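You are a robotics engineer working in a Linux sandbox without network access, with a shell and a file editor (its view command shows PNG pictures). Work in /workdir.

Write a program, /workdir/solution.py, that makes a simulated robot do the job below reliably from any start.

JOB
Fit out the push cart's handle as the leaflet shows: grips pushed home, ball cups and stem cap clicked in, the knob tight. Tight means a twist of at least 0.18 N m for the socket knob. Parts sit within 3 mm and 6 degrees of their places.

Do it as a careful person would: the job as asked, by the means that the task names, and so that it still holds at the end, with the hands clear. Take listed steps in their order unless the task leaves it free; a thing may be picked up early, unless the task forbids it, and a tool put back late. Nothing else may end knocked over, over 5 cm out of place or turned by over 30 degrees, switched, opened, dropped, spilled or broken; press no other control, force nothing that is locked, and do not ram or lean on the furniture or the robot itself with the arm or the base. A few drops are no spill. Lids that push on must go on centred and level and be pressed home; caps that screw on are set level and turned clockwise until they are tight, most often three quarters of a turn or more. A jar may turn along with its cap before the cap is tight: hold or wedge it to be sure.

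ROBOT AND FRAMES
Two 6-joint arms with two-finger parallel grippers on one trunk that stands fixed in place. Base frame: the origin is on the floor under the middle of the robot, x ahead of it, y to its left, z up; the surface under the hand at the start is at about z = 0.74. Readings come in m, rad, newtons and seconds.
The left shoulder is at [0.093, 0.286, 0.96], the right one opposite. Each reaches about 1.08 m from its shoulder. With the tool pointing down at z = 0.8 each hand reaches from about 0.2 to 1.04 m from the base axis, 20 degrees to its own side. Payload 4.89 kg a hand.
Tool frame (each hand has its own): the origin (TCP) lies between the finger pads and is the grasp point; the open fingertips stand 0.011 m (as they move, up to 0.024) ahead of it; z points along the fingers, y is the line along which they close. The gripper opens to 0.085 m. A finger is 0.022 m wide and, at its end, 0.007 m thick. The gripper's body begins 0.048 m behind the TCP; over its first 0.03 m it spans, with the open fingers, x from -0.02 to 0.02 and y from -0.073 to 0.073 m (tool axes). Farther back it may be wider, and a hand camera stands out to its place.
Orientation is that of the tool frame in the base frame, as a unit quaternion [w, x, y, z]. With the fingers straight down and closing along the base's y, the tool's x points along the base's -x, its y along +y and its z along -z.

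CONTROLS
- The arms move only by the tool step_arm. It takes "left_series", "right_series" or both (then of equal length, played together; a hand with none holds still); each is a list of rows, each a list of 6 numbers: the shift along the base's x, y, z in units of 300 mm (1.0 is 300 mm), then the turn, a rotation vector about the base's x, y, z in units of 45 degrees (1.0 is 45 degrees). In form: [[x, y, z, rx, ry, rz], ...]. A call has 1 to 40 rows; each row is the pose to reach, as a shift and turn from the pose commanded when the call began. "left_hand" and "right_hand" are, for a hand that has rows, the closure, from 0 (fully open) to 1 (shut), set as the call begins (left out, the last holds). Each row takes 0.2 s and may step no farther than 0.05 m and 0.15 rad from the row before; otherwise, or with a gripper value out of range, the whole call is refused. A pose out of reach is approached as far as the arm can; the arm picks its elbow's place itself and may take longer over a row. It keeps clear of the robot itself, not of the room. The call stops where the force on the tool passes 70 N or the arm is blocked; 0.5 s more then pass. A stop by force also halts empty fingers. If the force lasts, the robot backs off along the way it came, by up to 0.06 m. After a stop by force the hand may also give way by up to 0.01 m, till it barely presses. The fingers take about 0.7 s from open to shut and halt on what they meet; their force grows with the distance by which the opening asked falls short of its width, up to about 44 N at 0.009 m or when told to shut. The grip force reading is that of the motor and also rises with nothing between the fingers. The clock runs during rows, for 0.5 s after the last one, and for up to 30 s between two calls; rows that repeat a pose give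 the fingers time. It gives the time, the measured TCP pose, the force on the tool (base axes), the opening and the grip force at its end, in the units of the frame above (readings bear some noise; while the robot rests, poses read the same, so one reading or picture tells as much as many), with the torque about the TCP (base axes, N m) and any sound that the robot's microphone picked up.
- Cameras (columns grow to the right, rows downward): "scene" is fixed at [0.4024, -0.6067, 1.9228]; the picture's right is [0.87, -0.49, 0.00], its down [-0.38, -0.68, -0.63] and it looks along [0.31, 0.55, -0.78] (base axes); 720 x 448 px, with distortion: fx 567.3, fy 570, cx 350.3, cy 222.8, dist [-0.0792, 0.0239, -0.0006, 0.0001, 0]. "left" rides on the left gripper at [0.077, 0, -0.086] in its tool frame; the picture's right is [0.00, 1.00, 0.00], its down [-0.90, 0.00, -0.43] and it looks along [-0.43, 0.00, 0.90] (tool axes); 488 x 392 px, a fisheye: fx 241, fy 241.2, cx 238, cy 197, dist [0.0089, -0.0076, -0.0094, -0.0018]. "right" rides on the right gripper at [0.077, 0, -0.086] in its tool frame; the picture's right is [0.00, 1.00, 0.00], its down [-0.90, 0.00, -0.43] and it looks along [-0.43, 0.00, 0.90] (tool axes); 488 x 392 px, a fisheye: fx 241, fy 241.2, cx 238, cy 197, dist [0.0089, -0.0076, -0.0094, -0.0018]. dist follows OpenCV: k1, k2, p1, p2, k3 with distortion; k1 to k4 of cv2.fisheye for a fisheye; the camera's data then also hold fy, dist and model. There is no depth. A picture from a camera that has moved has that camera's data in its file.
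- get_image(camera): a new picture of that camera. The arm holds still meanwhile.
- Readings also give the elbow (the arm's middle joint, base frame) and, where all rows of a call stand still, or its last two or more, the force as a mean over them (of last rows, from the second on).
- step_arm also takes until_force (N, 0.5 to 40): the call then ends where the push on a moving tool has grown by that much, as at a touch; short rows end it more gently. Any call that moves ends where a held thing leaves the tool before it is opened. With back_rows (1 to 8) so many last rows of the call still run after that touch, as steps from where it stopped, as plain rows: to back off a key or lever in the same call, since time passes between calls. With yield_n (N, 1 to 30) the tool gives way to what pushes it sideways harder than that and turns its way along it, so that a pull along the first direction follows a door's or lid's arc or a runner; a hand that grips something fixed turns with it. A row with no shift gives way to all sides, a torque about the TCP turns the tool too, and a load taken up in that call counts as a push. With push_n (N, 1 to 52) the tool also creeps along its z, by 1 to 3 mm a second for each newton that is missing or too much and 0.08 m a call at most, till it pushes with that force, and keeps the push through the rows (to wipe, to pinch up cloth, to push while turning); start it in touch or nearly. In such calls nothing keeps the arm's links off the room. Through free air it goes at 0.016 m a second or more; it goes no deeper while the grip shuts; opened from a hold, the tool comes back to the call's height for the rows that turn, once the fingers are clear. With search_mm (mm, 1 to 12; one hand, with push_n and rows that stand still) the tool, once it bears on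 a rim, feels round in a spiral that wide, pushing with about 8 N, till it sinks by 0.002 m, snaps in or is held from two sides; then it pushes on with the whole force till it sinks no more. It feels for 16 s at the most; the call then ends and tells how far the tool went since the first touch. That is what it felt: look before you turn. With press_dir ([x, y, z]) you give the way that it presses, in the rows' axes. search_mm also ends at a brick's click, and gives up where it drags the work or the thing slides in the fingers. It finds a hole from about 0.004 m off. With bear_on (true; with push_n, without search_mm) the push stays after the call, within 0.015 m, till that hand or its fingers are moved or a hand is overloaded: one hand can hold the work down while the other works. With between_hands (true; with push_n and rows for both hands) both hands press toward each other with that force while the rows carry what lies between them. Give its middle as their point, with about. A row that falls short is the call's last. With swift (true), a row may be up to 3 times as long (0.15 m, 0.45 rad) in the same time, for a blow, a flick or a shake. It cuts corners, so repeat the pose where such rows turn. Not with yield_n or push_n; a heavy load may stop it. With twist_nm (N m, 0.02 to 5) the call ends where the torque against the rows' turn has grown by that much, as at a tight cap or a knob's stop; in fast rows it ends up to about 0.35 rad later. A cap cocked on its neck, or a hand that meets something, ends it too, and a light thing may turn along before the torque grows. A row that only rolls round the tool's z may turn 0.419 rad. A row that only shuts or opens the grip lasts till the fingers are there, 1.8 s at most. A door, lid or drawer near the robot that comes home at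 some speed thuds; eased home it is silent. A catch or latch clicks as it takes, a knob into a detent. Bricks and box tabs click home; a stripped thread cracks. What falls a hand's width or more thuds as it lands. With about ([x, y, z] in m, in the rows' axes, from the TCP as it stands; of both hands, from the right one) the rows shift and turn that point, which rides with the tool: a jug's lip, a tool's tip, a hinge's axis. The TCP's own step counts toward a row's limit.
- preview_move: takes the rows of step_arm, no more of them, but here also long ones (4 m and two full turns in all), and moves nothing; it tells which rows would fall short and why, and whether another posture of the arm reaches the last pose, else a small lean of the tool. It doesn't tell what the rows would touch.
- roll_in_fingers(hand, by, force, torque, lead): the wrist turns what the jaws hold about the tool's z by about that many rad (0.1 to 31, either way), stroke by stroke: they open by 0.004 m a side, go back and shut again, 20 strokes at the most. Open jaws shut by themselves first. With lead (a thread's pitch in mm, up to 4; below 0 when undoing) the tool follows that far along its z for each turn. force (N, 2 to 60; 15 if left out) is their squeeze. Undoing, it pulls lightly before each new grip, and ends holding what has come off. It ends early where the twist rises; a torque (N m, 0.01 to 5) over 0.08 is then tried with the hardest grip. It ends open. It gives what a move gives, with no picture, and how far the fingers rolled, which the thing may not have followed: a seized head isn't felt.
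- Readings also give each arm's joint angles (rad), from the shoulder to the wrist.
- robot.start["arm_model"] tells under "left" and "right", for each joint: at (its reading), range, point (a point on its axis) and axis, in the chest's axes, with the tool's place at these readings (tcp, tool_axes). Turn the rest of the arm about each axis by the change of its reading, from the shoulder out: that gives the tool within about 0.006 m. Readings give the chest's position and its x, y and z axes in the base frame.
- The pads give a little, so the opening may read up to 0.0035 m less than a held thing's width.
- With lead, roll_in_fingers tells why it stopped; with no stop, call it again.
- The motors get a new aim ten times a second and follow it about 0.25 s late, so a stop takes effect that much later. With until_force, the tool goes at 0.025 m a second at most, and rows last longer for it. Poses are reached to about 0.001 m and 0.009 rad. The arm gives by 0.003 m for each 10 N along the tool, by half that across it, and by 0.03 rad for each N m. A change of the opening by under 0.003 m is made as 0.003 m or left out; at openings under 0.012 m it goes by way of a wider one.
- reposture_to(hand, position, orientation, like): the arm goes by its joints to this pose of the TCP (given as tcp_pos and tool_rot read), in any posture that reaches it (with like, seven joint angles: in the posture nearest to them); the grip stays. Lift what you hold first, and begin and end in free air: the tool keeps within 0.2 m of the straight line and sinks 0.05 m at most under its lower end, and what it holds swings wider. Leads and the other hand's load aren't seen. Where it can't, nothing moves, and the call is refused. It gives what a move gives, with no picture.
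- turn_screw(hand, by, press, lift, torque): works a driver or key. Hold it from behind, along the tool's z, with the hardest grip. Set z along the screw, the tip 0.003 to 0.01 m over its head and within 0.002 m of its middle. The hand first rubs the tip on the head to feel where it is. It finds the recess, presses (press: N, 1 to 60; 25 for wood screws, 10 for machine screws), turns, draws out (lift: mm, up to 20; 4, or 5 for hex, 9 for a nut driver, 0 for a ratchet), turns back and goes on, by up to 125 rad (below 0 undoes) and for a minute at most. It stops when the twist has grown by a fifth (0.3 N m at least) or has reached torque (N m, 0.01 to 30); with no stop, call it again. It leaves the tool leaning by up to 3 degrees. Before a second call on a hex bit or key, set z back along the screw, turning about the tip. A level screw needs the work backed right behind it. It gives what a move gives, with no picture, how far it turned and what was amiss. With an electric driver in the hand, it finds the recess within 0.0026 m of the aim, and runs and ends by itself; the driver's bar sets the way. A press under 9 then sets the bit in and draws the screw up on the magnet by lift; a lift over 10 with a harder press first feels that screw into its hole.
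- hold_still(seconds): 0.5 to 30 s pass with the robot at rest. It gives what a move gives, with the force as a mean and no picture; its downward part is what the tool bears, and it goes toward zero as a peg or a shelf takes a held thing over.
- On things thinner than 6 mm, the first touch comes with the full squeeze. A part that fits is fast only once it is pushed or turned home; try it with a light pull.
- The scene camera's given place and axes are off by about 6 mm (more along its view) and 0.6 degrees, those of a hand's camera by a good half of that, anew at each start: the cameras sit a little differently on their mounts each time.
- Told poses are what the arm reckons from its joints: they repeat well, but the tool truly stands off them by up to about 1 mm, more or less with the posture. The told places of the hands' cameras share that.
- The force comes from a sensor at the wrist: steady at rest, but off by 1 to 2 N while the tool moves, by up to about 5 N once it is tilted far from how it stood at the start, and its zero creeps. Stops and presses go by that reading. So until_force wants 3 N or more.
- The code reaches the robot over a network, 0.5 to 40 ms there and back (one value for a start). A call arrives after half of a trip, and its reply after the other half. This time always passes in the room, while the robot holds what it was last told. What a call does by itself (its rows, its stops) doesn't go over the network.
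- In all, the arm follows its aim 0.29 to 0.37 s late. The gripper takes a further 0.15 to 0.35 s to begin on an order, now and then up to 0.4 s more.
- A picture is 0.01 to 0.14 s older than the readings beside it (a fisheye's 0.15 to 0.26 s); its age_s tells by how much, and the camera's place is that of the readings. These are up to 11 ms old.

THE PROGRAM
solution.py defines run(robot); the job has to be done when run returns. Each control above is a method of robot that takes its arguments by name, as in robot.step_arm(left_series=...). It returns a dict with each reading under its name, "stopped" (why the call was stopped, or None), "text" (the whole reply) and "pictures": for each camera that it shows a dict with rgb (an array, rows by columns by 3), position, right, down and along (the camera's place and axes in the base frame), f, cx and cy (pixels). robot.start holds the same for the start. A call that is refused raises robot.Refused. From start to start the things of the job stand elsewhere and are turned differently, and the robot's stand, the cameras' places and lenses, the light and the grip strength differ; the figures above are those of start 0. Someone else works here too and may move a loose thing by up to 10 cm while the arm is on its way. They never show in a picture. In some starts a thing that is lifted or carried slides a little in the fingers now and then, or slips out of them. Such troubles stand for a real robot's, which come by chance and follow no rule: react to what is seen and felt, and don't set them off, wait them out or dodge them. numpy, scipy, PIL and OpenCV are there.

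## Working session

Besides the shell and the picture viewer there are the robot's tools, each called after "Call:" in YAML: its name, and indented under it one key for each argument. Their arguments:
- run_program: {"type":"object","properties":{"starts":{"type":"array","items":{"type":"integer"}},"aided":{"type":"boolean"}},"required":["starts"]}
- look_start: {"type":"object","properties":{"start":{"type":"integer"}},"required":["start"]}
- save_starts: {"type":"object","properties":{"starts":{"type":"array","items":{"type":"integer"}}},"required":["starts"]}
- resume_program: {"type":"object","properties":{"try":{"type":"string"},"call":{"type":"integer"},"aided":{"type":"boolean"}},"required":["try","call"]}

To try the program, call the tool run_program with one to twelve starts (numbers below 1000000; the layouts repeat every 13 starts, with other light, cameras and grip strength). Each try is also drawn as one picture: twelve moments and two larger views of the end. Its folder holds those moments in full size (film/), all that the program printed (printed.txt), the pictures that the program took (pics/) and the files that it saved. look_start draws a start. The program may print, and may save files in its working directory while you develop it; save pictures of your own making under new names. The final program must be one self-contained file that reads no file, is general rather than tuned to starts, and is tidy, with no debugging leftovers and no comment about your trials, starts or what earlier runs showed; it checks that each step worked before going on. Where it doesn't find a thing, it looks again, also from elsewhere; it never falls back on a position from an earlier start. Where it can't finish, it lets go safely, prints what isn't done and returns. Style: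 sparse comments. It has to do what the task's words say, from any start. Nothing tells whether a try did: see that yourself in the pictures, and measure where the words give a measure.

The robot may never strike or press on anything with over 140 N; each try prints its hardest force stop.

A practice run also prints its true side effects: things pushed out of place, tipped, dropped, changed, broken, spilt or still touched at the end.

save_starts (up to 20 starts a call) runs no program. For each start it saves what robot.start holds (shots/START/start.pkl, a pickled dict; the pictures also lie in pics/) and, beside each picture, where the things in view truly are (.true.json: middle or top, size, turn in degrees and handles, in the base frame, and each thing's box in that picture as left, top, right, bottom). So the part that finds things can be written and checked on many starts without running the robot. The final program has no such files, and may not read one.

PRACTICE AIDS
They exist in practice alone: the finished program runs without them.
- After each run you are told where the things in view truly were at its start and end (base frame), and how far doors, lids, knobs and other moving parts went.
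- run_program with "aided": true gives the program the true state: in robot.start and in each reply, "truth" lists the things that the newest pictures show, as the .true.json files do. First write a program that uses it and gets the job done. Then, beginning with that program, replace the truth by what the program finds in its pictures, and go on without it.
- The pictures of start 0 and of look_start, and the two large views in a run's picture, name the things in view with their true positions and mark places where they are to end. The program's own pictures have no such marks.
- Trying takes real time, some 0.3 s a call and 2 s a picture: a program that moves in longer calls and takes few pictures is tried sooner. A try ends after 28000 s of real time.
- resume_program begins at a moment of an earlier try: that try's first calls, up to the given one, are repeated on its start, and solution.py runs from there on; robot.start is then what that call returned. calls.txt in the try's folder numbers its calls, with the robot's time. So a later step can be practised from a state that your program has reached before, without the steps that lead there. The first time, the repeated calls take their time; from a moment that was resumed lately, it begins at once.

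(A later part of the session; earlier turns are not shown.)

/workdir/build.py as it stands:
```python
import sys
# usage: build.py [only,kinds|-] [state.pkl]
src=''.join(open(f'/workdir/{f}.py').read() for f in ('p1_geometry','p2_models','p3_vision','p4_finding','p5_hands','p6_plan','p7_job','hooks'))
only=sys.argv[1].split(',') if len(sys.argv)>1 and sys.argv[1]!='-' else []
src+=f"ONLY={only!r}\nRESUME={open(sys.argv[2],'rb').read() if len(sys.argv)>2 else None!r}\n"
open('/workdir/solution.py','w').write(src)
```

```bash
cd /workdir && ls && wc -l p*.py hooks.py build.py
```

```text
base.py
build.py
cal.pkl
cal_cam.pkl
cal_tool.pkl
dev.py
fit0.py
geo.py
hooks.py
ov.py
p1_geometry.py
p2_models.py
p3_vision.py
p4_finding.py
p5_hands.py
p6_plan.py
p7_job.py
pics
runs
shots
solution.py
start0
t1.py
t10.py
t11.py
t12.py
t13.py
t14.py
t15.py
t16.py
t17.py
t18.py
t2.py
t20.py
t21.py
t22.py
t23.py
t24.py
t3.py
t30.py
t4.py
t5.py
t6.py
t7.py
t8.py
t9.py
v
  177 p1_geometry.py
  134 p2_models.py
  279 p3_vision.py
  147 p4_finding.py
  143 p5_hands.py
  156 p6_plan.py
  395 p7_job.py
   73 hooks.py
    6 build.py
 1510 total
```

```bash
cd /workdir && cat p1_geometry.py p2_models.py
```

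```text
"""Fits out the push cart's handle console, step by step as its leaflet shows."""
import itertools
from dataclasses import dataclass
from functools import cached_property, lru_cache

import cv2
import numpy as np
from scipy.ndimage import gaussian_filter1d, map_coordinates, maximum_filter
from scipy.optimize import least_squares
from scipy.spatial import ConvexHull
from scipy.spatial.transform import Rotation

MM = 0.001
DEG = np.pi / 180
UP = np.array([0.0, 0.0, 1.0])
inv = np.linalg.inv
norm = np.linalg.norm


# ---------------------------------------------------------------- geometry

def turn(vector):
    return Rotation.from_rotvec(vector).as_matrix()


def frame(at=(0, 0, 0), axes=None, yaw=0.0):
    pose = np.eye(4)
    pose[:3, :3] = turn(yaw * UP) if axes is None else axes
    pose[:3, 3] = at
    return pose


def carry(pose, points):
    return np.asarray(points) @ pose[:3, :3].T + pose[:3, 3]


def shifted(pose, shift):
    return frame(pose[:3, 3] + shift, pose[:3, :3])


def nudged(pose, step):
    """The pose shifted by step[:3] and turned about its own origin by step[3:]."""
    return frame(pose[:3, 3] + step[:3], turn(step[3:]) @ pose[:3, :3])


def between(start, end):
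    """The step that nudges start into end."""
    return np.r_[end[:3, 3] - start[:3, 3], Rotation.from_matrix(end[:3, :3] @ start[:3, :3].T).as_rotvec()]


def swing(source, target):
    """The least turn, as a vector, that takes one direction into another."""
    axis = np.cross(source, target)
    return unit(axis) * np.arctan2(norm(axis), source @ target)


def yaw_of(pose):
    return np.arctan2(pose[1, 0], pose[0, 0])


def wrap(angle, period=2 * np.pi):
    return (angle + period / 2) % period - period / 2


def unit(vector):
    return vector / (norm(vector, axis=-1, keepdims=True) + 1e-12)


def heading(angle):
    return np.array([np.cos(angle), np.sin(angle), 0.0])


def circle(radius, z, x=0, y=0, count=40):
    angle = np.arange(count) * 2 * np.pi / count
    return np.c_[x + radius * np.cos(angle), y + radius * np.sin(angle), np.full(count, z)]


def oblong(x0, x1, y0, y1, z, corner=0):
    if not corner:
        return np.array([[x1, y1, z], [x0, y1, z], [x0, y0, z], [x1, y0, z]], float)
    centres = oblong(x0 + corner, x1 - corner, y0 + corner, y1 - corner, z)
    return np.array([centre + corner * heading((k + j / 4) * np.pi / 2)
                     for k, centre in enumerate(centres) for j in range(5)])


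def lathe(*profile, x=0, y=0):
    return np.vstack([circle(radius, z, x, y) for radius, z in profile])


def rod(radius, z0, z1, bevel=0.0, x=0, y=0):
    if not bevel:
        return lathe((radius, z0), (radius, z1), x=x, y=y)
    return lathe((radius - bevel, z0), (radius, z0 + bevel), (radius, z1 - bevel),
                 (radius - bevel, z1), x=x, y=y)


def slab(x0, x1, y0, y1, z0, z1, corner=0, bevel=0.0):
    layers = [(bevel, z0), (0, z0 + bevel), (0, z1 - bevel), (bevel, z1)] if bevel else [(0, z0), (0, z1)]
    return np.vstack([oblong(x0 + d, x1 - d, y0 + d, y1 - d, z, max(corner - d, 0.1) if corner else 0)
                      for d, z in layers])


def sphere(radius, count=900):
    z = (np.arange(count) + 0.5) / count * 2 - 1
    angle = np.arange(count) * np.pi * (3 - np.sqrt(5))
    return radius * np.c_[np.sqrt(1 - z * z) * np.cos(angle), np.sqrt(1 - z * z) * np.sin(angle), z]


class Shape:
    """Convex pieces and flat closed rims (anticlockwise, seen from outside), given in mm."""

    def __init__(self, pieces, rims=(), colour=None):
        loops = [np.asarray(points, float) * MM for points in list(pieces) + list(rims)]
        ends = np.cumsum([len(points) for points in loops])
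        spans = [np.arange(end - len(points), end) for end, points in zip(ends, loops)]
        self.points = np.vstack(loops)
        self.pieces, self.rims = spans[:len(pieces)], spans[len(pieces):]
        self.colour = colour
        self.planes = [self._faces(points) for points in loops[:len(pieces)]]
        self.boxes = [(points.min(0), points.max(0)) for points in loops[:len(pieces)]]
        self.middle = (self.points.min(0) + self.points.max(0)) / 2
        self.radius = norm(self.points - self.middle, axis=1).max()

    @staticmethod
    def _faces(points):
        normals = ConvexHull(points).equations[:, :3]
        normals = normals[np.unique(np.round(normals * 3), axis=0, return_index=True)[1]]
        normals = np.vstack([normals, np.eye(3), -np.eye(3)])
        return np.c_[normals, -(points @ normals.T).max(0)]

    def distances(self, pose, points, limit=0.03):
        """About how far each point is from the shape, at most limit; below 0 inside."""
        local = (points - pose[:3, 3]) @ pose[:3, :3]
        found = np.full(len(points), limit)
        close = np.flatnonzero(norm(local - self.middle, axis=1) < self.radius + limit)
        for planes, (low, high) in zip(self.planes, self.boxes):
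            near = close[((local[close] > low - limit) & (local[close] < high + limit)).all(1)]
            found[near] = np.minimum(found[near], (local[near] @ planes[:, :3].T + planes[:, 3]).max(1))
        return found

    @lru_cache(maxsize=64)
    def skin(self, spacing):
        """Points spread over the surface."""
        found = []
        for piece in self.pieces:
            for a, b, c in self.points[piece][ConvexHull(self.points[piece]).simplices]:
                count = int(max(norm(a - b), norm(b - c), norm(c - a)) / spacing * 1.5) + 1
                u, v = np.tril_indices(count + 1)
                found.append(a + np.outer(u, b - a) / count + np.outer(v, c - b) / count)
        found = np.vstack(found)
        outermost = found[np.argsort(-norm(found - self.middle, axis=1))]
        return outermost[np.unique(np.round(outermost / spacing), axis=0, return_index=True)[1]]

    @cached_property
    def core(self):
        """Points well inside the first piece, which bears the shape's colour."""
        points = self.points[self.pieces[0]]
        picks = np.random.default_rng(0).integers(len(points), size=(2, 120))
        mix = np.linspace(0, 1, 120)[:, None]
        return 0.8 * (mix * points[picks[0]] + (1 - mix) * points[picks[1]]) + 0.2 * points.mean(0)

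    def pierced(self, pose, eye, points, reach=1.0, skip=None):
        """Which sight lines from the eye, up to reach times as far as the points, pass through the shape."""
        start = (eye - pose[:3, 3]) @ pose[:3, :3]
        rays = (points - eye) @ pose[:3, :3]
        hit = np.zeros(len(points), bool)
        if not (norm(np.cross(unit(rays), self.middle - start), axis=1) < self.radius).any():
            return hit
        for index, planes in enumerate(self.planes):
            height = planes[:, :3] @ start + planes[:, 3]
            slope = rays @ planes[:, :3].T + 1e-12
            cut = -height / slope
            enter = np.where(slope < 0, cut, 0).max(1)
            leave = np.where(slope > 0, cut, np.inf).min(1)
            hit |= (enter < np.minimum(leave, reach)) & (True if skip is None else skip != index)
        return hit


# ---------------------------------------------------------------- the gripper

def finger_joints(opening):
    """In mm, in the tool's y and z: the pad's face and tip, and the joints of one finger's links."""
    face = opening / MM / 2
    knuckle = np.array([face + 7.5, -77.5 + np.sqrt(57.5 ** 2 - (face - 5.7) ** 2)])
    swing = np.arcsin(37 / 57.5) - np.arcsin((face - 5.7) / 57.5)
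    crank = np.array([30.6, -83.5]) + 31.8 * np.array([np.cos(swing - 0.13), np.sin(swing - 0.13)])
    return face, knuckle[1] + 44.5, knuckle, knuckle + [18, -6.5], crank


def finger_shape(opening):
    face, tip, knuckle, heel, crank = finger_joints(opening)

    def link(half_width, *joints):
        return np.array([[x, y + 6.5 * np.cos(a), z + 6.5 * np.sin(a)] for x in (-half_width, half_width)
                         for y, z in joints for a in np.arange(8) * np.pi / 4])

    side = [slab(-11, 11, face, face + 7.5, tip - 37.5, tip),
            slab(-7.5, 7.5, face + 7, face + 14, tip - 42, tip - 10),
            link(13.5, knuckle, heel), link(19.5, (13.2, -77.5), knuckle), link(13.5, heel, crank),
            link(13.5, crank, (30.6, -83.5))]
    return Shape(side + [points * [1, -1, 1] for points in side] + [slab(-37, 37, -37, 37, -150, -65, 25)])


@lru_cache(maxsize=None)
def hand_points(opening_mm):
    """The surface of the gripper, its camera and the wrist."""
    fingers = finger_shape(opening_mm * MM)
    fine, coarse = fingers.skin(3.5 * MM), fingers.skin(7 * MM)
    bulk = Shape([slab(30, 100, -24, 24, -135, -72), rod(45, -300, -140)]).skin(12 * MM)
    return np.vstack([fine[fine[:, 2] > -20 * MM], coarse[coarse[:, 2] <= -20 * MM], bulk])


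# ---------------------------------------------------------------- the console
# Its frame: the middle cup hole on its top face; x away from the bar, y along the bar.

BENCH = 0.74
DECK = BENCH + 50 * MM
BAR_X, BAR_Z, BAR_END, COLLAR = -56, 3.6, 158.2, 56


def along_bar(points):
    return points[:, [0, 2, 1]] + [BAR_X, 0, BAR_Z]


CONSOLE = Shape(
    [slab(-26, 86, -110, 110, -26, 0, 11.5), slab(20.2, 72, -206.2, -90, -26, 0, 11.5),
     slab(28.2, 63.8, 100, 130.3, -26, 0, 3), slab(-74, -26, -23, 23, -14.4, 20.2, 3, 1.5),
     along_bar(rod(11, -BAR_END, BAR_END, 1.5)), along_bar(rod(15.7, COLLAR - 4, COLLAR)),
     along_bar(rod(15.7, -COLLAR, 4 - COLLAR))],
    [circle(12.7, 0, 0, y) for y in (-60, 0, 60)] + [circle(2.75, 0, 60, y) for y in (-12, -40, -68)]
    + [circle(6.7, 0, -4, -96), circle(4, 0, 60, -96), oblong(35.6, 78.2, 9.7, 100.4, 0),
       oblong(35.5, 56.6, 115.7, 126.8, 0)], "grey")


# ---------------------------------------------------------------- the parts

def star(radius, z):
    angle = np.arange(60) * np.pi / 30
    spoke = radius + 1.7 * np.sin(5 * angle)
    return np.c_[spoke * np.cos(angle), spoke * np.sin(angle), np.full(60, z)]


def sleeve(squash=1.0):
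    size = np.array([1, squash, 1])
    return Shape([rod(16.7, -50, 50, 1.7)[:, [2, 0, 1]] * size],
                 [circle(11.5, 50)[:, [2, 0, 1]] * size, circle(11.5, -50)[::-1, [2, 0, 1]] * size], "dark")


GRIP = sleeve()
CAP = Shape([rod(13.9, 0, 13.9, 1)], [circle(13.3, 13.8)], "red")
CUP = Shape([rod(20, 9.8, 22.4, 1), rod(12, 0, 11, 0.8)], [circle(15, 22.4)], "green")
BALL = Shape([sphere(21.4)], [], "white")
LID = Shape([slab(-49, 49, -25, 25, 6.3, 10, 3), slab(-45, 45, -21, 21, 0, 7), slab(-20, 20, -5, 5, 9, 24, 1)],
            [oblong(-49, 49, -25, 25, 10, 3), oblong(-19.8, 19.8, -4.7, 4.7, 23.8)], "blue")
TEE = Shape([lathe((0.8, 0), (2.1, 6), (2.1, 45)), lathe((2.1, 44), (5.4, 53), (5.4, 54))], [], "orange")
PENCIL = Shape([rod(3.2, 0, 74), lathe((3.2, 73.5), (0.5, 88))], [], "yellow")
BRUSH = Shape([rod(5.8, 0, 52), rod(5.8, 51, 69), rod(8.7, 68, 77), rod(8.1, 76, 96)], [], "blue")
HOLDER = Shape([rod(38, 0, 55.8, 0.6), slab(36, 53, -9.8, 9.8, 48, 55.8), slab(43, 53, -9.8, 9.8, 26, 50)],
               [circle(35.3, 55.8)], "dark")
SOCKET = Shape([np.vstack([rod(14, 0, 11.8, 0.6), rod(21, 0, 11.8, 0.6, 54)]), rod(21, 0, 36, 1, 54)],
               [circle(15.6, 35.7, 54), circle(4.4, 11.8), circle(3.3, 11.8, 22)], "red")
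KNOB = Shape([np.vstack([star(15.1, 11), star(15.1, 20), star(12.4, 22.6)]), rod(10.2, 0, 12)], [star(13.8, 22.6)], "dark")
TUBE = Shape([rod(15, 0, 100, 1), rod(18.1, 97.5, 110, 1)], [circle(12.8, 110)], "dark")
BOARD = Shape([slab(-78, 92, -97, 97, -50, -40), slab(-22, 82, -60, 60, -41, -25)])
STUDS = Shape([rod(4.5, 20, 30, x=-54), rod(4, 0, 21, x=46, y=-130), rod(3, 0, 10, x=46, y=-152)])


def at(x, y, z, yaw=0):
    return frame(np.array([x, y, z]) * MM, yaw=yaw * DEG)


@dataclass(eq=False)
class Kind:
    """A sort of part. Lengths are in mm, angles in degrees; heights count from the part's origin."""
    name: str
    shape: Shape
    seats: list
    entry: float             # its way from the mouth of its seat to home
    width: float             # what the jaws close on
    hold: tuple              # the middle of that
    tip: float               # the lowest that the fingertips may come
    period: float = 0        # the turn after which it looks the same; 0 if it is round
    keyed: bool = False      # whether it has to be turned one way in its seat
    rest: float = 0          # its height over the bench as it is laid out
    pitches: tuple = (0, 15, 30)
    across: tuple = (0,)     # the ways that the hand may head
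    around: tuple = (0,)     # turns of the whole grasp about the part's axis
    along: tuple = (0,)      # shifts of the whole grasp along the part's x


STEEP = (0, 15, 25, 35, 45)
SUNK = Shape([rod(30, 0, 19)])
GRIPS = Kind("foam grip", GRIP, [at(BAR_X, side * (COLLAR + 50), BAR_Z, -90 * side) for side in (1, -1)],
             BAR_END - COLLAR, 33, (-20, 0, 0), -12, 180, True, rest=16.5, pitches=(0, 15, -15), across=(0, 180),
             along=(0, -14, 18))
CAPS = Kind("stem cap", CAP, [at(-54, 0, 20.2)], 9.6, 28, (0, 0, 9), 2.5)
CUPS = Kind("ball cup", CUP, [at(0, y, -10) for y in (-60, 0, 60)], 10, 39.5, (0, 0, 18), 12)
BALLS = Kind("golf ball", BALL, [at(0, y, 27.3) for y in (0, -60, 60)], 6, 42.7, (0, 0, 0), -11, rest=30, pitches=STEEP)
LIDS = Kind("lid", LID, [at(57, 55, -6.5, 90)], 6.5, 10, (0, 0, 19), 12, 180, True, across=(0, 180))
TEES = Kind("golf tee", TEE, [at(60, y, -22) for y in (-12, -40, -68)], 22, 10.8, (0, 0, 53), 38, rest=5, pitches=STEEP)
PENCILS = Kind("pencil", PENCIL, [at(60, -96, -22)], 22, 7, (0, 0, 64), 48, rest=5, pitches=STEEP)
BRUSHES = Kind("brush", BRUSH, [at(-4, -96, -22)], 22, 17.6, (0, 0, 72), 58, rest=5, pitches=STEEP)
HOLDERS = Kind("drink holder", HOLDER, [at(46, 169.2, -48, -90)], 22, 4.4, (0, -36, 46), 34, 360, True,
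               pitches=(0, 15), across=(0, 180), around=(0, 180, 40, 140, -45, -135, -90))
SOCKETS = Kind("umbrella socket", SOCKET, [at(46, -130, 0, -90)], 21, 42, (54, 0, 26), 14, 360, True,
               pitches=(0, 15), across=tuple(range(0, 360, 30)))
KNOBS = Kind("knob", KNOB, [at(46, -130, 12)], 9, 31.6, (0, 1.2, 17), 9, 72, across=(0, 180))
TUBES = Kind("umbrella tube", TUBE, [at(46, -184, 12)], 24, 35.6, (0, 0, 103), 88)
STEPS = [GRIPS, CAPS, CUPS, BALLS, LIDS, TEES, PENCILS, BRUSHES, HOLDERS, SOCKETS, KNOBS, TUBES]
PEGS = (TEES, PENCILS, BRUSHES)
RACKED = PEGS + (BALLS,)
```

```bash
cd /workdir && cat p7_job.py
```

```text
# ---------------------------------------------------------------- the job

FAR_CORNER = np.array([1.12, 0.6])
SEARCH_ORDER = [BALLS, LIDS, SOCKETS, CAPS, CUPS, BRUSHES, TEES, PENCILS, HOLDERS, GRIPS, TUBES, KNOBS]
GRIP_LANES = Shape([slab(BAR_X - 35, BAR_X + 35, -BAR_END - 125, BAR_END + 125, -50, 60)])
TIGHT_TWIST = 0.28


def vantage(x, y, z, yaw=0, pitch=0):
    return frame([x, y, z], pointing(yaw * DEG, pitch * DEG))


def upright(part):
    """A standing part's pose without its lean, about the place where it is held."""
    hold = np.array(part.kind.hold) * MM
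    axes = turn(swing(part.pose[:3, 2], UP)) @ part.pose[:3, :3]
    return frame(carry(part.pose, hold) - axes @ hold, axes)


class Job:
    def __init__(self, robot):
        self.rig = Rig(robot)
        self.hands = self.rig.hands
        self.parts, self.fixtures, self.console = [], [], {}
        self.corner = AREA_LOW

    def things(self, hand=None, but=(), loose=True):
        console = self.console[hand or self.hands[0]]
        return [(shape, console) for shape in (CONSOLE, BOARD, STUDS)] + self.fixtures + [
            (part.kind.shape, part.pose) for part in self.parts if part not in but and (loose or part.seated)]

    def filled(self, kinds):
        return [(kind.shape, self.console[self.hands[0]] @ seat) for kind in kinds for seat in kind.seats]

    def goals(self, seat):
        return {hand: self.console[hand] @ seat for hand in self.hands}

    # ------------------------------------------------------------ looking

    def survey(self):
        left, right = self.hands
        self.rig.move_both([vantage(0.8, 0.4, 0.97), vantage(0.8, -0.16, 0.97)])
        views = [left.look(), right.look()]
        rough = spot(views, CONSOLE, frame(DECK * UP, yaw=-45 * DEG), 90 * DEG, cell=4 * MM, most=1)
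        if not rough:
            raise Trouble("the console was not found")
        console = rough[0][0]
        close = {left: [vantage(0.03, 0.04, 0.11), vantage(0.03, 0.03, 0.1, -80), vantage(0.07, 0.03, 0.1, -10, 28),
                        vantage(-0.01, 0.11, 0.1, 70)],
                 right: [vantage(0.025, -0.075, 0.11, 10), vantage(0.01, -0.065, 0.11, 90),
                         vantage(0.07, -0.07, 0.11, 25, 28), vantage(-0.01, -0.15, 0.11, -50)]}
        wide = {left: [vantage(0.92, 0.42, 0.92, 0, 20), vantage(0.72, 0.38, 0.93)],
                right: [vantage(0.92, -0.24, 0.93, 0, 25), vantage(0.72, -0.25, 0.95, -20)]}
        for near, far in ((left, right), (right, left)):
            own = []
            for pose, other in itertools.zip_longest(close[near], wide[far]):
                goals = {near: console @ pose, far: far.tool if other is None else other}
                self.rig.move_both([goals[left], goals[right]])
                own.append(near.look())
                views += own[-1:] + ([] if other is None else [far.look()])
            self.console[near], error = calibrate(own, console)
            log("calibration", near.side, self.console[near][:3, 3], error, near.eye.seat * 1e3)
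            if error > 0.4:
                raise Trouble("the console was not seen clearly")
        self.corner = spot_bench_corner(views)
        for kind in SEARCH_ORDER:
            self.parts += [Part(kind, pose)
                           for pose in find(views, kind, self.things(), self.corner, FAR_CORNER, len(kind.seats))]
        leaflet = spot_leaflet(views, self.things())
        for kinds, margin, height in (([BALLS], 24, 12), (PEGS, 21, 20)):
            row = [part.pose for part in self.parts if part.kind in kinds]
            self.fixtures += [rack_under(row, margin, height)] if len(row) > 1 else []
        self.fixtures += leaflet
        log("found", len(self.parts))

    def sight(self, hand, part):
        """Looks at a loose part from where the hand is; returns whether it is still where it was."""
        view = hand.look()
        others = self.things(hand, [part])
        pose, quality = refine([view], part.kind, part.pose, others, 5)
        log("sighted", part.kind.name, between(part.pose, pose) * 1e3, round(quality, 2))
        show(view, [(part.kind.shape, pose)], "take")
        if quality > 0.35:
            moved, part.pose = norm(carry(pose, part.kind.shape.middle) - carry(part.pose, part.kind.shape.middle)), pose
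            return moved < 5 * MM
        self.search(part, [view])
        return False

    def search(self, part, views=()):
        """Finds a part again, near where it was or else anywhere on the bench."""
        views, near = list(views), part.pose[:2, 3]
        hand = self.hands[int(near[1] < self.console[self.hands[0]][1, 3])]
        x, y = np.clip(near + [0.02, 0], [0.68, -0.3], [0.86, 0.5])
        rounds = [([], 0.13), ([(hand, vantage(x, y, 0.95)), (hand, vantage(x, y, 0.95, -70 * hand.sign))], 0.2),
                  ([(self.hands[y < 0.09], vantage(x, y, 0.96, 0, pitch)) for y in (0.42, 0.18, -0.02, -0.24)
                    for x, pitch in ((0.72, 0), (0.9, 20))], 1.0)]
        for places, reach in rounds:
            for looker, pose in places:
                self.travel(looker, pose, OPEN)
                views.append(looker.look())
            low, high = np.maximum(near - reach, self.corner), np.minimum(near + reach, FAR_CORNER)
            found = find(views, part.kind, self.things(but=[part]), low, high) if views else []
            if found:
                part.pose = found[0]
                log("refound", part.kind.name, part.pose[:3, 3])
                return
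        raise Trouble(f"the {part.kind.name} was not found")

    # ------------------------------------------------------------ carrying

    def travel(self, hand, goal, opening=None, rest=2):
        for other in self.hands:
            if other is not hand and norm(between(other.tool, other.home)[:3]) > 0.02:
                self.hop(other, other.home)
        self.hop(hand, goal, opening, rest)

    def hop(self, hand, goal, opening=None, rest=0):
        """Up, across and down to the goal, no higher than it takes to clear everything."""
        start = hand.tool
        points = hand_points(round(max(hand.width, opening or 0) / MM))[::2]
        if hand.part:
            points = np.vstack([points, carry(hand.held, hand.part.kind.shape.skin(4 * MM))])
        things = self.things(hand, [hand.part])
        for height in np.arange(np.clip(min(start[2, 3], goal[2, 3]), 0.8, 1.0), 1.05, 0.015):
            up, over = (shifted(pose, max(height - pose[2, 3], 0) * UP) for pose in (start, goal))
            if clearance(points, [up] + hand.line(up, over, 0.02), things, 0.022) > (0.02 if hand.part else 0.012):
                break
        hand.move(up, over, goal, opening=opening, stride=0.03 if hand.part else 0.045, rest=rest)

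    def take(self, part, plan):
        hand, kind = plan.hand, part.kind
        grasp = upright(part) @ plan.spin @ plan.grasp
        top = carry(part.pose, kind.shape.points)[:, 2].max()
        self.travel(hand, shifted(grasp, max(top + 0.036 - grasp[2, 3], 0.03) * UP), plan.opening)
        if not self.sight(hand, part):
            raise Trouble(f"the {kind.name} has moved")
        grasp = upright(part) @ plan.spin @ plan.grasp
        above = shifted(grasp, (hand.tool[2, 3] - grasp[2, 3] - 0.006) * UP)
        hand.move(above)
        caught = not hand.feel(grasp, 6, 0.01)
        if caught:
            hand.jaws(26 * MM if kind is GRIPS else 0)
            log("grasp miss", between(hand.tool, grasp) * 1e3, hand.width)
            caught = abs(hand.width / MM - (30 if kind is GRIPS else kind.width)) < 2.8
        if not caught:
            hand.jaws(plan.opening)
            hand.move(above)
            raise Trouble(f"the {kind.name} was not caught")
        hand.part, hand.held = part, inv(hand.tool) @ part.pose @ plan.spin
        hand.held[1, 3] -= (inv(hand.tool) @ grasp)[1, 3]
        note("grasped", hand)
        if kind not in RACKED:
            shift = way_clear(part, hand.tool, hand.width, self.things(hand, [part]))
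            if shift.any():
                log("drawing out", shift * 1e3)
                hand.move(shifted(hand.tool, 2 * MM * UP), shifted(hand.tool, shift), stride=0.01)
        hand.move(shifted(hand.tool, 0.024 * UP), stride=0.012)

    def check_hold(self, hand):
        """Looks how the part sits in the fingers; returns the picture and how well the part was seen."""
        view, part = hand.look(), hand.part
        held, support = refit_held(view, part.kind, hand.held, self.things(hand, [part]))
        log("held", between(hand.held, held) * 1e3, round(support, 2))
        note("aim", hand)
        hand.held = held
        return view, support

    def let_go(self, hand):
        part = hand.part
        part.pose, hand.part = hand.tool @ hand.held, None
        hand.jaws((part.kind.width + 6) * MM)
        hand.move(*raised(hand.tool, 15, 45), stride=0.02, rest=2)

    def set_down(self, hand, goal):
        """Stands the held part on the bench or back in its rack."""
        self.travel(hand, shifted(goal, 0.035 * UP) @ inv(hand.held))
        view, _ = self.check_hold(hand)
        show(view, [(hand.part.kind.shape, view.tool @ hand.held)], "down")
        hand.move(shifted(goal, 0.025 * UP) @ inv(hand.held))
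        hand.feel(shifted(goal, -0.008 * UP) @ inv(hand.held), 4)
        part = hand.part
        self.let_go(hand)
        part.pose = frame([*part.pose[:2, 3], goal[2, 3]], goal[:3, :3])

    def free_places(self, part):
        """Places on the bench that stay clear of the whole job, the nearest first."""
        kind, console = part.kind, self.console[self.hands[0]]
        seat = console @ kind.seats[0]
        things = self.things(but=[part]) + self.filled(STEPS)
        if not all(other.seated for other in self.parts if other.kind is GRIPS):
            things.append((GRIP_LANES, console))
        size = norm((kind.shape.points - kind.shape.middle)[:, :2], axis=1).max()
        low = self.corner + size + 0.012
        grid = np.dstack(np.meshgrid(np.arange(low[0], 1.0, 0.015), np.arange(low[1], 0.56 - size, 0.015))).reshape(-1, 2)
        room = np.min([shape.distances(pose, np.c_[grid, np.full(len(grid), BENCH + z)], 0.1)
                       for shape, pose in things for z in (0.008, 0.03, 0.055)], 0) - size
        cost = norm(grid - part.pose[:2, 3], axis=1) + 0.5 * norm(grid - seat[:2, 3], axis=1) + 6 * np.maximum(0.04 - room, 0)
        order = [k for k in np.argsort(cost) if room[k] > 0.012]
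        axes = seat[:3, :3]
        return [frame([*(grid[k] - (axes @ kind.shape.middle)[:2]), BENCH + kind.rest * MM], axes) for k in order]

    def set_aside(self, part):
        """Moves a part to a free place from where it can be fitted."""
        kind, things = part.kind, self.things(but=[part])
        later = things + self.filled(STEPS[:STEPS.index(kind)])
        for place in self.free_places(part)[:60:4]:
            plan = plan_move(self.hands, part, dict.fromkeys(self.hands, place), things, False)
            if plan and plan_move(self.hands, Part(kind, plan.goal), self.goals(kind.seats[0]), later, True):
                log("===== aside", kind.name, plan.hand.side, plan.goal[:3, 3], round(plan.room * 1e3, 1))
                self.take(part, plan)
                self.set_down(plan.hand, plan.goal)
                return
        raise Trouble(f"there is no way to move the {kind.name} aside")

    # ------------------------------------------------------------ seating

    def aim(self, hand, goal):
        """Looks at the held part over its goal; returns the goal as this picture has it."""
        view, support = self.check_hold(hand)
        part, console = hand.part, self.console[hand]
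        held = (part.kind.shape, view.tool @ hand.held)
        seen, sure = fit_pose([view], CONSOLE, console, steps(x=0.7, y=0.7, z=0.2), (2, 2),
                              self.things(hand, [part])[3:] + [held])
        log("console", between(console, seen) * 1e3, round(sure, 2))
        show(view, [held, (CONSOLE, seen)], "aim")
        if support < 0.35:
            raise Trouble(f"the {part.kind.name} does not sit in the fingers as it should")
        return seen @ inv(console) @ goal if sure > 0.4 else goal

    def line_up(self, hand, pose):
        hand.move(pose @ inv(hand.held), stride=0.01, rest=1)
        for _ in range(2):
            if norm(between(hand.tool @ hand.held, pose)[:3]) > 0.5 * MM:
                hand.move(pose @ inv(hand.held))

    def enter(self, hand, goal):
        """Leads the held part into its seat till it bears; returns the goal as last seen."""
        kind = hand.part.kind
        way = way_out(kind, goal)
        for attempt in range(4):
            start = shifted(goal, way * (kind.entry + 12) * MM) @ inv(hand.held)
            hand.move(start, stride=0.01, rest=2) if attempt else self.travel(hand, start)
            seen = self.aim(hand, goal)
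            if kind is TEES:
                seen = shifted(seen, unit(hand.tool[:3, 0] * [1, 1, 0]) * (0, 1.8, -1.8, 0)[attempt] * MM)
            home = seen @ inv(hand.held)
            self.line_up(hand, shifted(seen, way * (kind.entry + 2.5) * MM))
            self.rig.snaps = 0
            depth = {GRIPS: kind.entry - 15}.get(kind, -6) * MM
            touched = kind is TEES and hand.feel(shifted(home, way * (kind.entry - 4) * MM), 3, 1.5 * MM)
            touched = touched or hand.feel(shifted(home, way * depth), 8 if kind is GRIPS else 4)
            log("first touch", touched, self.short(hand, seen), between(hand.tool, home) * 1e3)
            enough = {GRIPS: kind.entry - 8, KNOBS: 8.2, LIDS: 3}.get(kind, kind.entry / 2)
            if self.short(hand, seen) > enough and kind is not TEES:
                hand.press(-way, 10, 2, search_mm=4 + 2 * attempt)
                log("searched", self.short(hand, seen), between(hand.tool, home) * 1e3)
            if self.short(hand, seen) <= enough:
                return seen
            hand.move(shifted(hand.tool, way * 8 * MM), stride=0.005)
        raise Trouble(f"the {kind.name} did not go in")

    def short(self, hand, goal):
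        """How many mm the held part is from home."""
        return round(between(goal, hand.tool @ hand.held)[:3] @ way_out(hand.part.kind, goal) / MM, 2)

    def push_grip(self, hand, goal):
        way = way_out(GRIPS, goal)
        hand.jaws(0)
        log("width", hand.width)
        hand.feel(shifted(hand.tool, -way * (self.short(hand, goal) + 16) * MM), 32)
        log("pushed", self.short(hand, goal))
        hand.move(shifted(hand.tool, way * max(hand.reading("ft_force") @ way - 3, 0) * 0.3 * MM))

    def click_in(self, hand, goal):
        hand.press(-UP, 28)
        log("pressed", self.short(hand, goal), self.rig.snaps)

    def tighten(self, hand, goal, grasp):
        """Turns the knob down a lobe at a time."""
        def stroke(start, step, twist):
            poses = [start @ frame(yaw=-angle) @ grasp for angle in np.linspace(0, 72 * DEG, int(72 / step) + 1)[1:]]
            return hand.play(poses, push_n=4, twist_nm=twist)

        grasp = inv(hand.held)
        for count in range(45):
            start = frame([*goal[:2, 3], (hand.tool @ hand.held)[2, 3]], goal[:3, :3])
            stopped = stroke(start, 6, 0.1)
            log("stroke", count, self.short(hand, goal), stopped)
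            if stopped:
                break
            end = frame([*goal[:2, 3], (hand.tool @ hand.held)[2, 3]], goal[:3, :3])
            hand.jaws((KNOBS.width + 8) * MM)
            hand.move(end @ grasp)
            hand.jaws(0)
        for _ in range(14):
            now = hand.tool @ hand.held
            hand.play([now @ frame(yaw=-0.025) @ grasp] * 3)
            log("twist", round(yaw_of(inv(now) @ goal) / DEG, 1), hand.reading("wrist_torque"), hand.width)
            if abs(hand.reading("wrist_torque")[2]) > 0.4:
                break

    def seat(self, part, plan):
        hand, kind = plan.hand, part.kind
        goal = plan.goal
        if kind is KNOBS:
            goal = stroke_start(hand, goal, plan.grasp, self.things(hand, [part]))
        goal = self.enter(hand, goal)
        if kind is GRIPS:
            self.push_grip(hand, goal)
        elif kind in (CAPS, CUPS):
            self.click_in(hand, goal)
        elif kind is KNOBS:
            self.tighten(hand, goal, plan.grasp)
        self.let_go(hand)
        view = hand.look()
        others = self.things(hand, [part])
        home = part.pose if kind is KNOBS else goal
        pose, support = fit_pose([view], kind.shape, home, steps(x=0.5, y=0.5, z=0.3, rx=1, ry=1), (2, 2), others)
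        log("seated", between(home, pose) * 1e3, round(support, 2))
        show(view, [(kind.shape, pose)], "done")
        note("done", hand, part)
        part.pose, part.seated = home, True

    # ------------------------------------------------------------ the steps

    def advance(self, kind, seat):
        """Fits a part to the seat, or else moves one thing that stands in the way of that."""
        goals = self.goals(seat)
        loose = sorted((part for part in self.parts if part.kind is kind and not part.seated),
                       key=lambda part: -part.pose[1, 3] * (np.sign(seat[1, 3]) if kind is GRIPS else 1))
        movable = [part for part in self.parts if not part.seated and part.kind not in RACKED]
        for part in loose:
            others = [other for other in movable if other is not part]
            plan = plan_move(self.hands, part, goals, self.things(but=[part]), True)
            if plan and not crowding(part, plan, others, 3 * MM):
                log("=====", kind.name, plan.hand.side, round(plan.room * 1e3, 1), round(plan.cost, 2))
                self.take(part, plan)
                self.seat(part, plan)
                return True
        part = loose[0]
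        others = [other for other in movable if other is not part]
        plan = plan_move(self.hands, part, goals, self.things(but=movable + [part]), True)
        crowd = crowding(part, plan, others, ROOMY) if plan else []
        self.set_aside(crowd[0] if crowd else part)
        return False

    def free_hemmed(self):
        """Moves a part aside that earlier steps would leave too little room to pick up; returns whether none is left."""
        for part in self.parts:
            earlier = self.filled(STEPS[:STEPS.index(part.kind)])
            if part.kind not in RACKED and clearance(part.kind.shape.points, [part.pose], earlier, 0.05) < 0.045:
                plan = plan_move(self.hands, part, self.goals(part.kind.seats[0]), self.things(loose=False) + earlier, True)
                if plan is None or plan.room < 4 * MM:
                    self.set_aside(part)
                    return False
        return True

    def recover(self):
        """After a mishap: puts down what is still held, and finds again what was dropped."""
        for hand in self.hands:
            part = hand.part
            if part and hand.width / MM < part.kind.width - 2.8 - 5 * (part.kind is GRIPS):
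                part.pose, hand.part = hand.tool @ hand.held, None
                note("dropped", hand, part)
                self.search(part)
            elif part:
                hand.move(shifted(hand.tool, 0.02 * UP))
                self.set_down(hand, part.pose if part.kind in RACKED else self.free_places(part)[0])

    def persist(self, step, *arguments):
        for _ in range(8):
            try:
                self.recover()
                if step(*arguments):
                    return
            except Trouble as trouble:
                log("TROUBLE", trouble)
                if "not found" in str(trouble) or "no way" in str(trouble):
                    break
        log("GAVE UP")


def run(robot):
    job = begin(Job, robot)
    if not any(part.seated for part in job.parts):
        job.persist(job.free_hemmed)
    for kind in STEPS:
        for seat in kind.seats:
            if wanted(job, kind, seat):
                job.persist(job.advance, kind, seat)
    for hand in job.hands:
        job.hop(hand, hand.home)
    finish(job)
```

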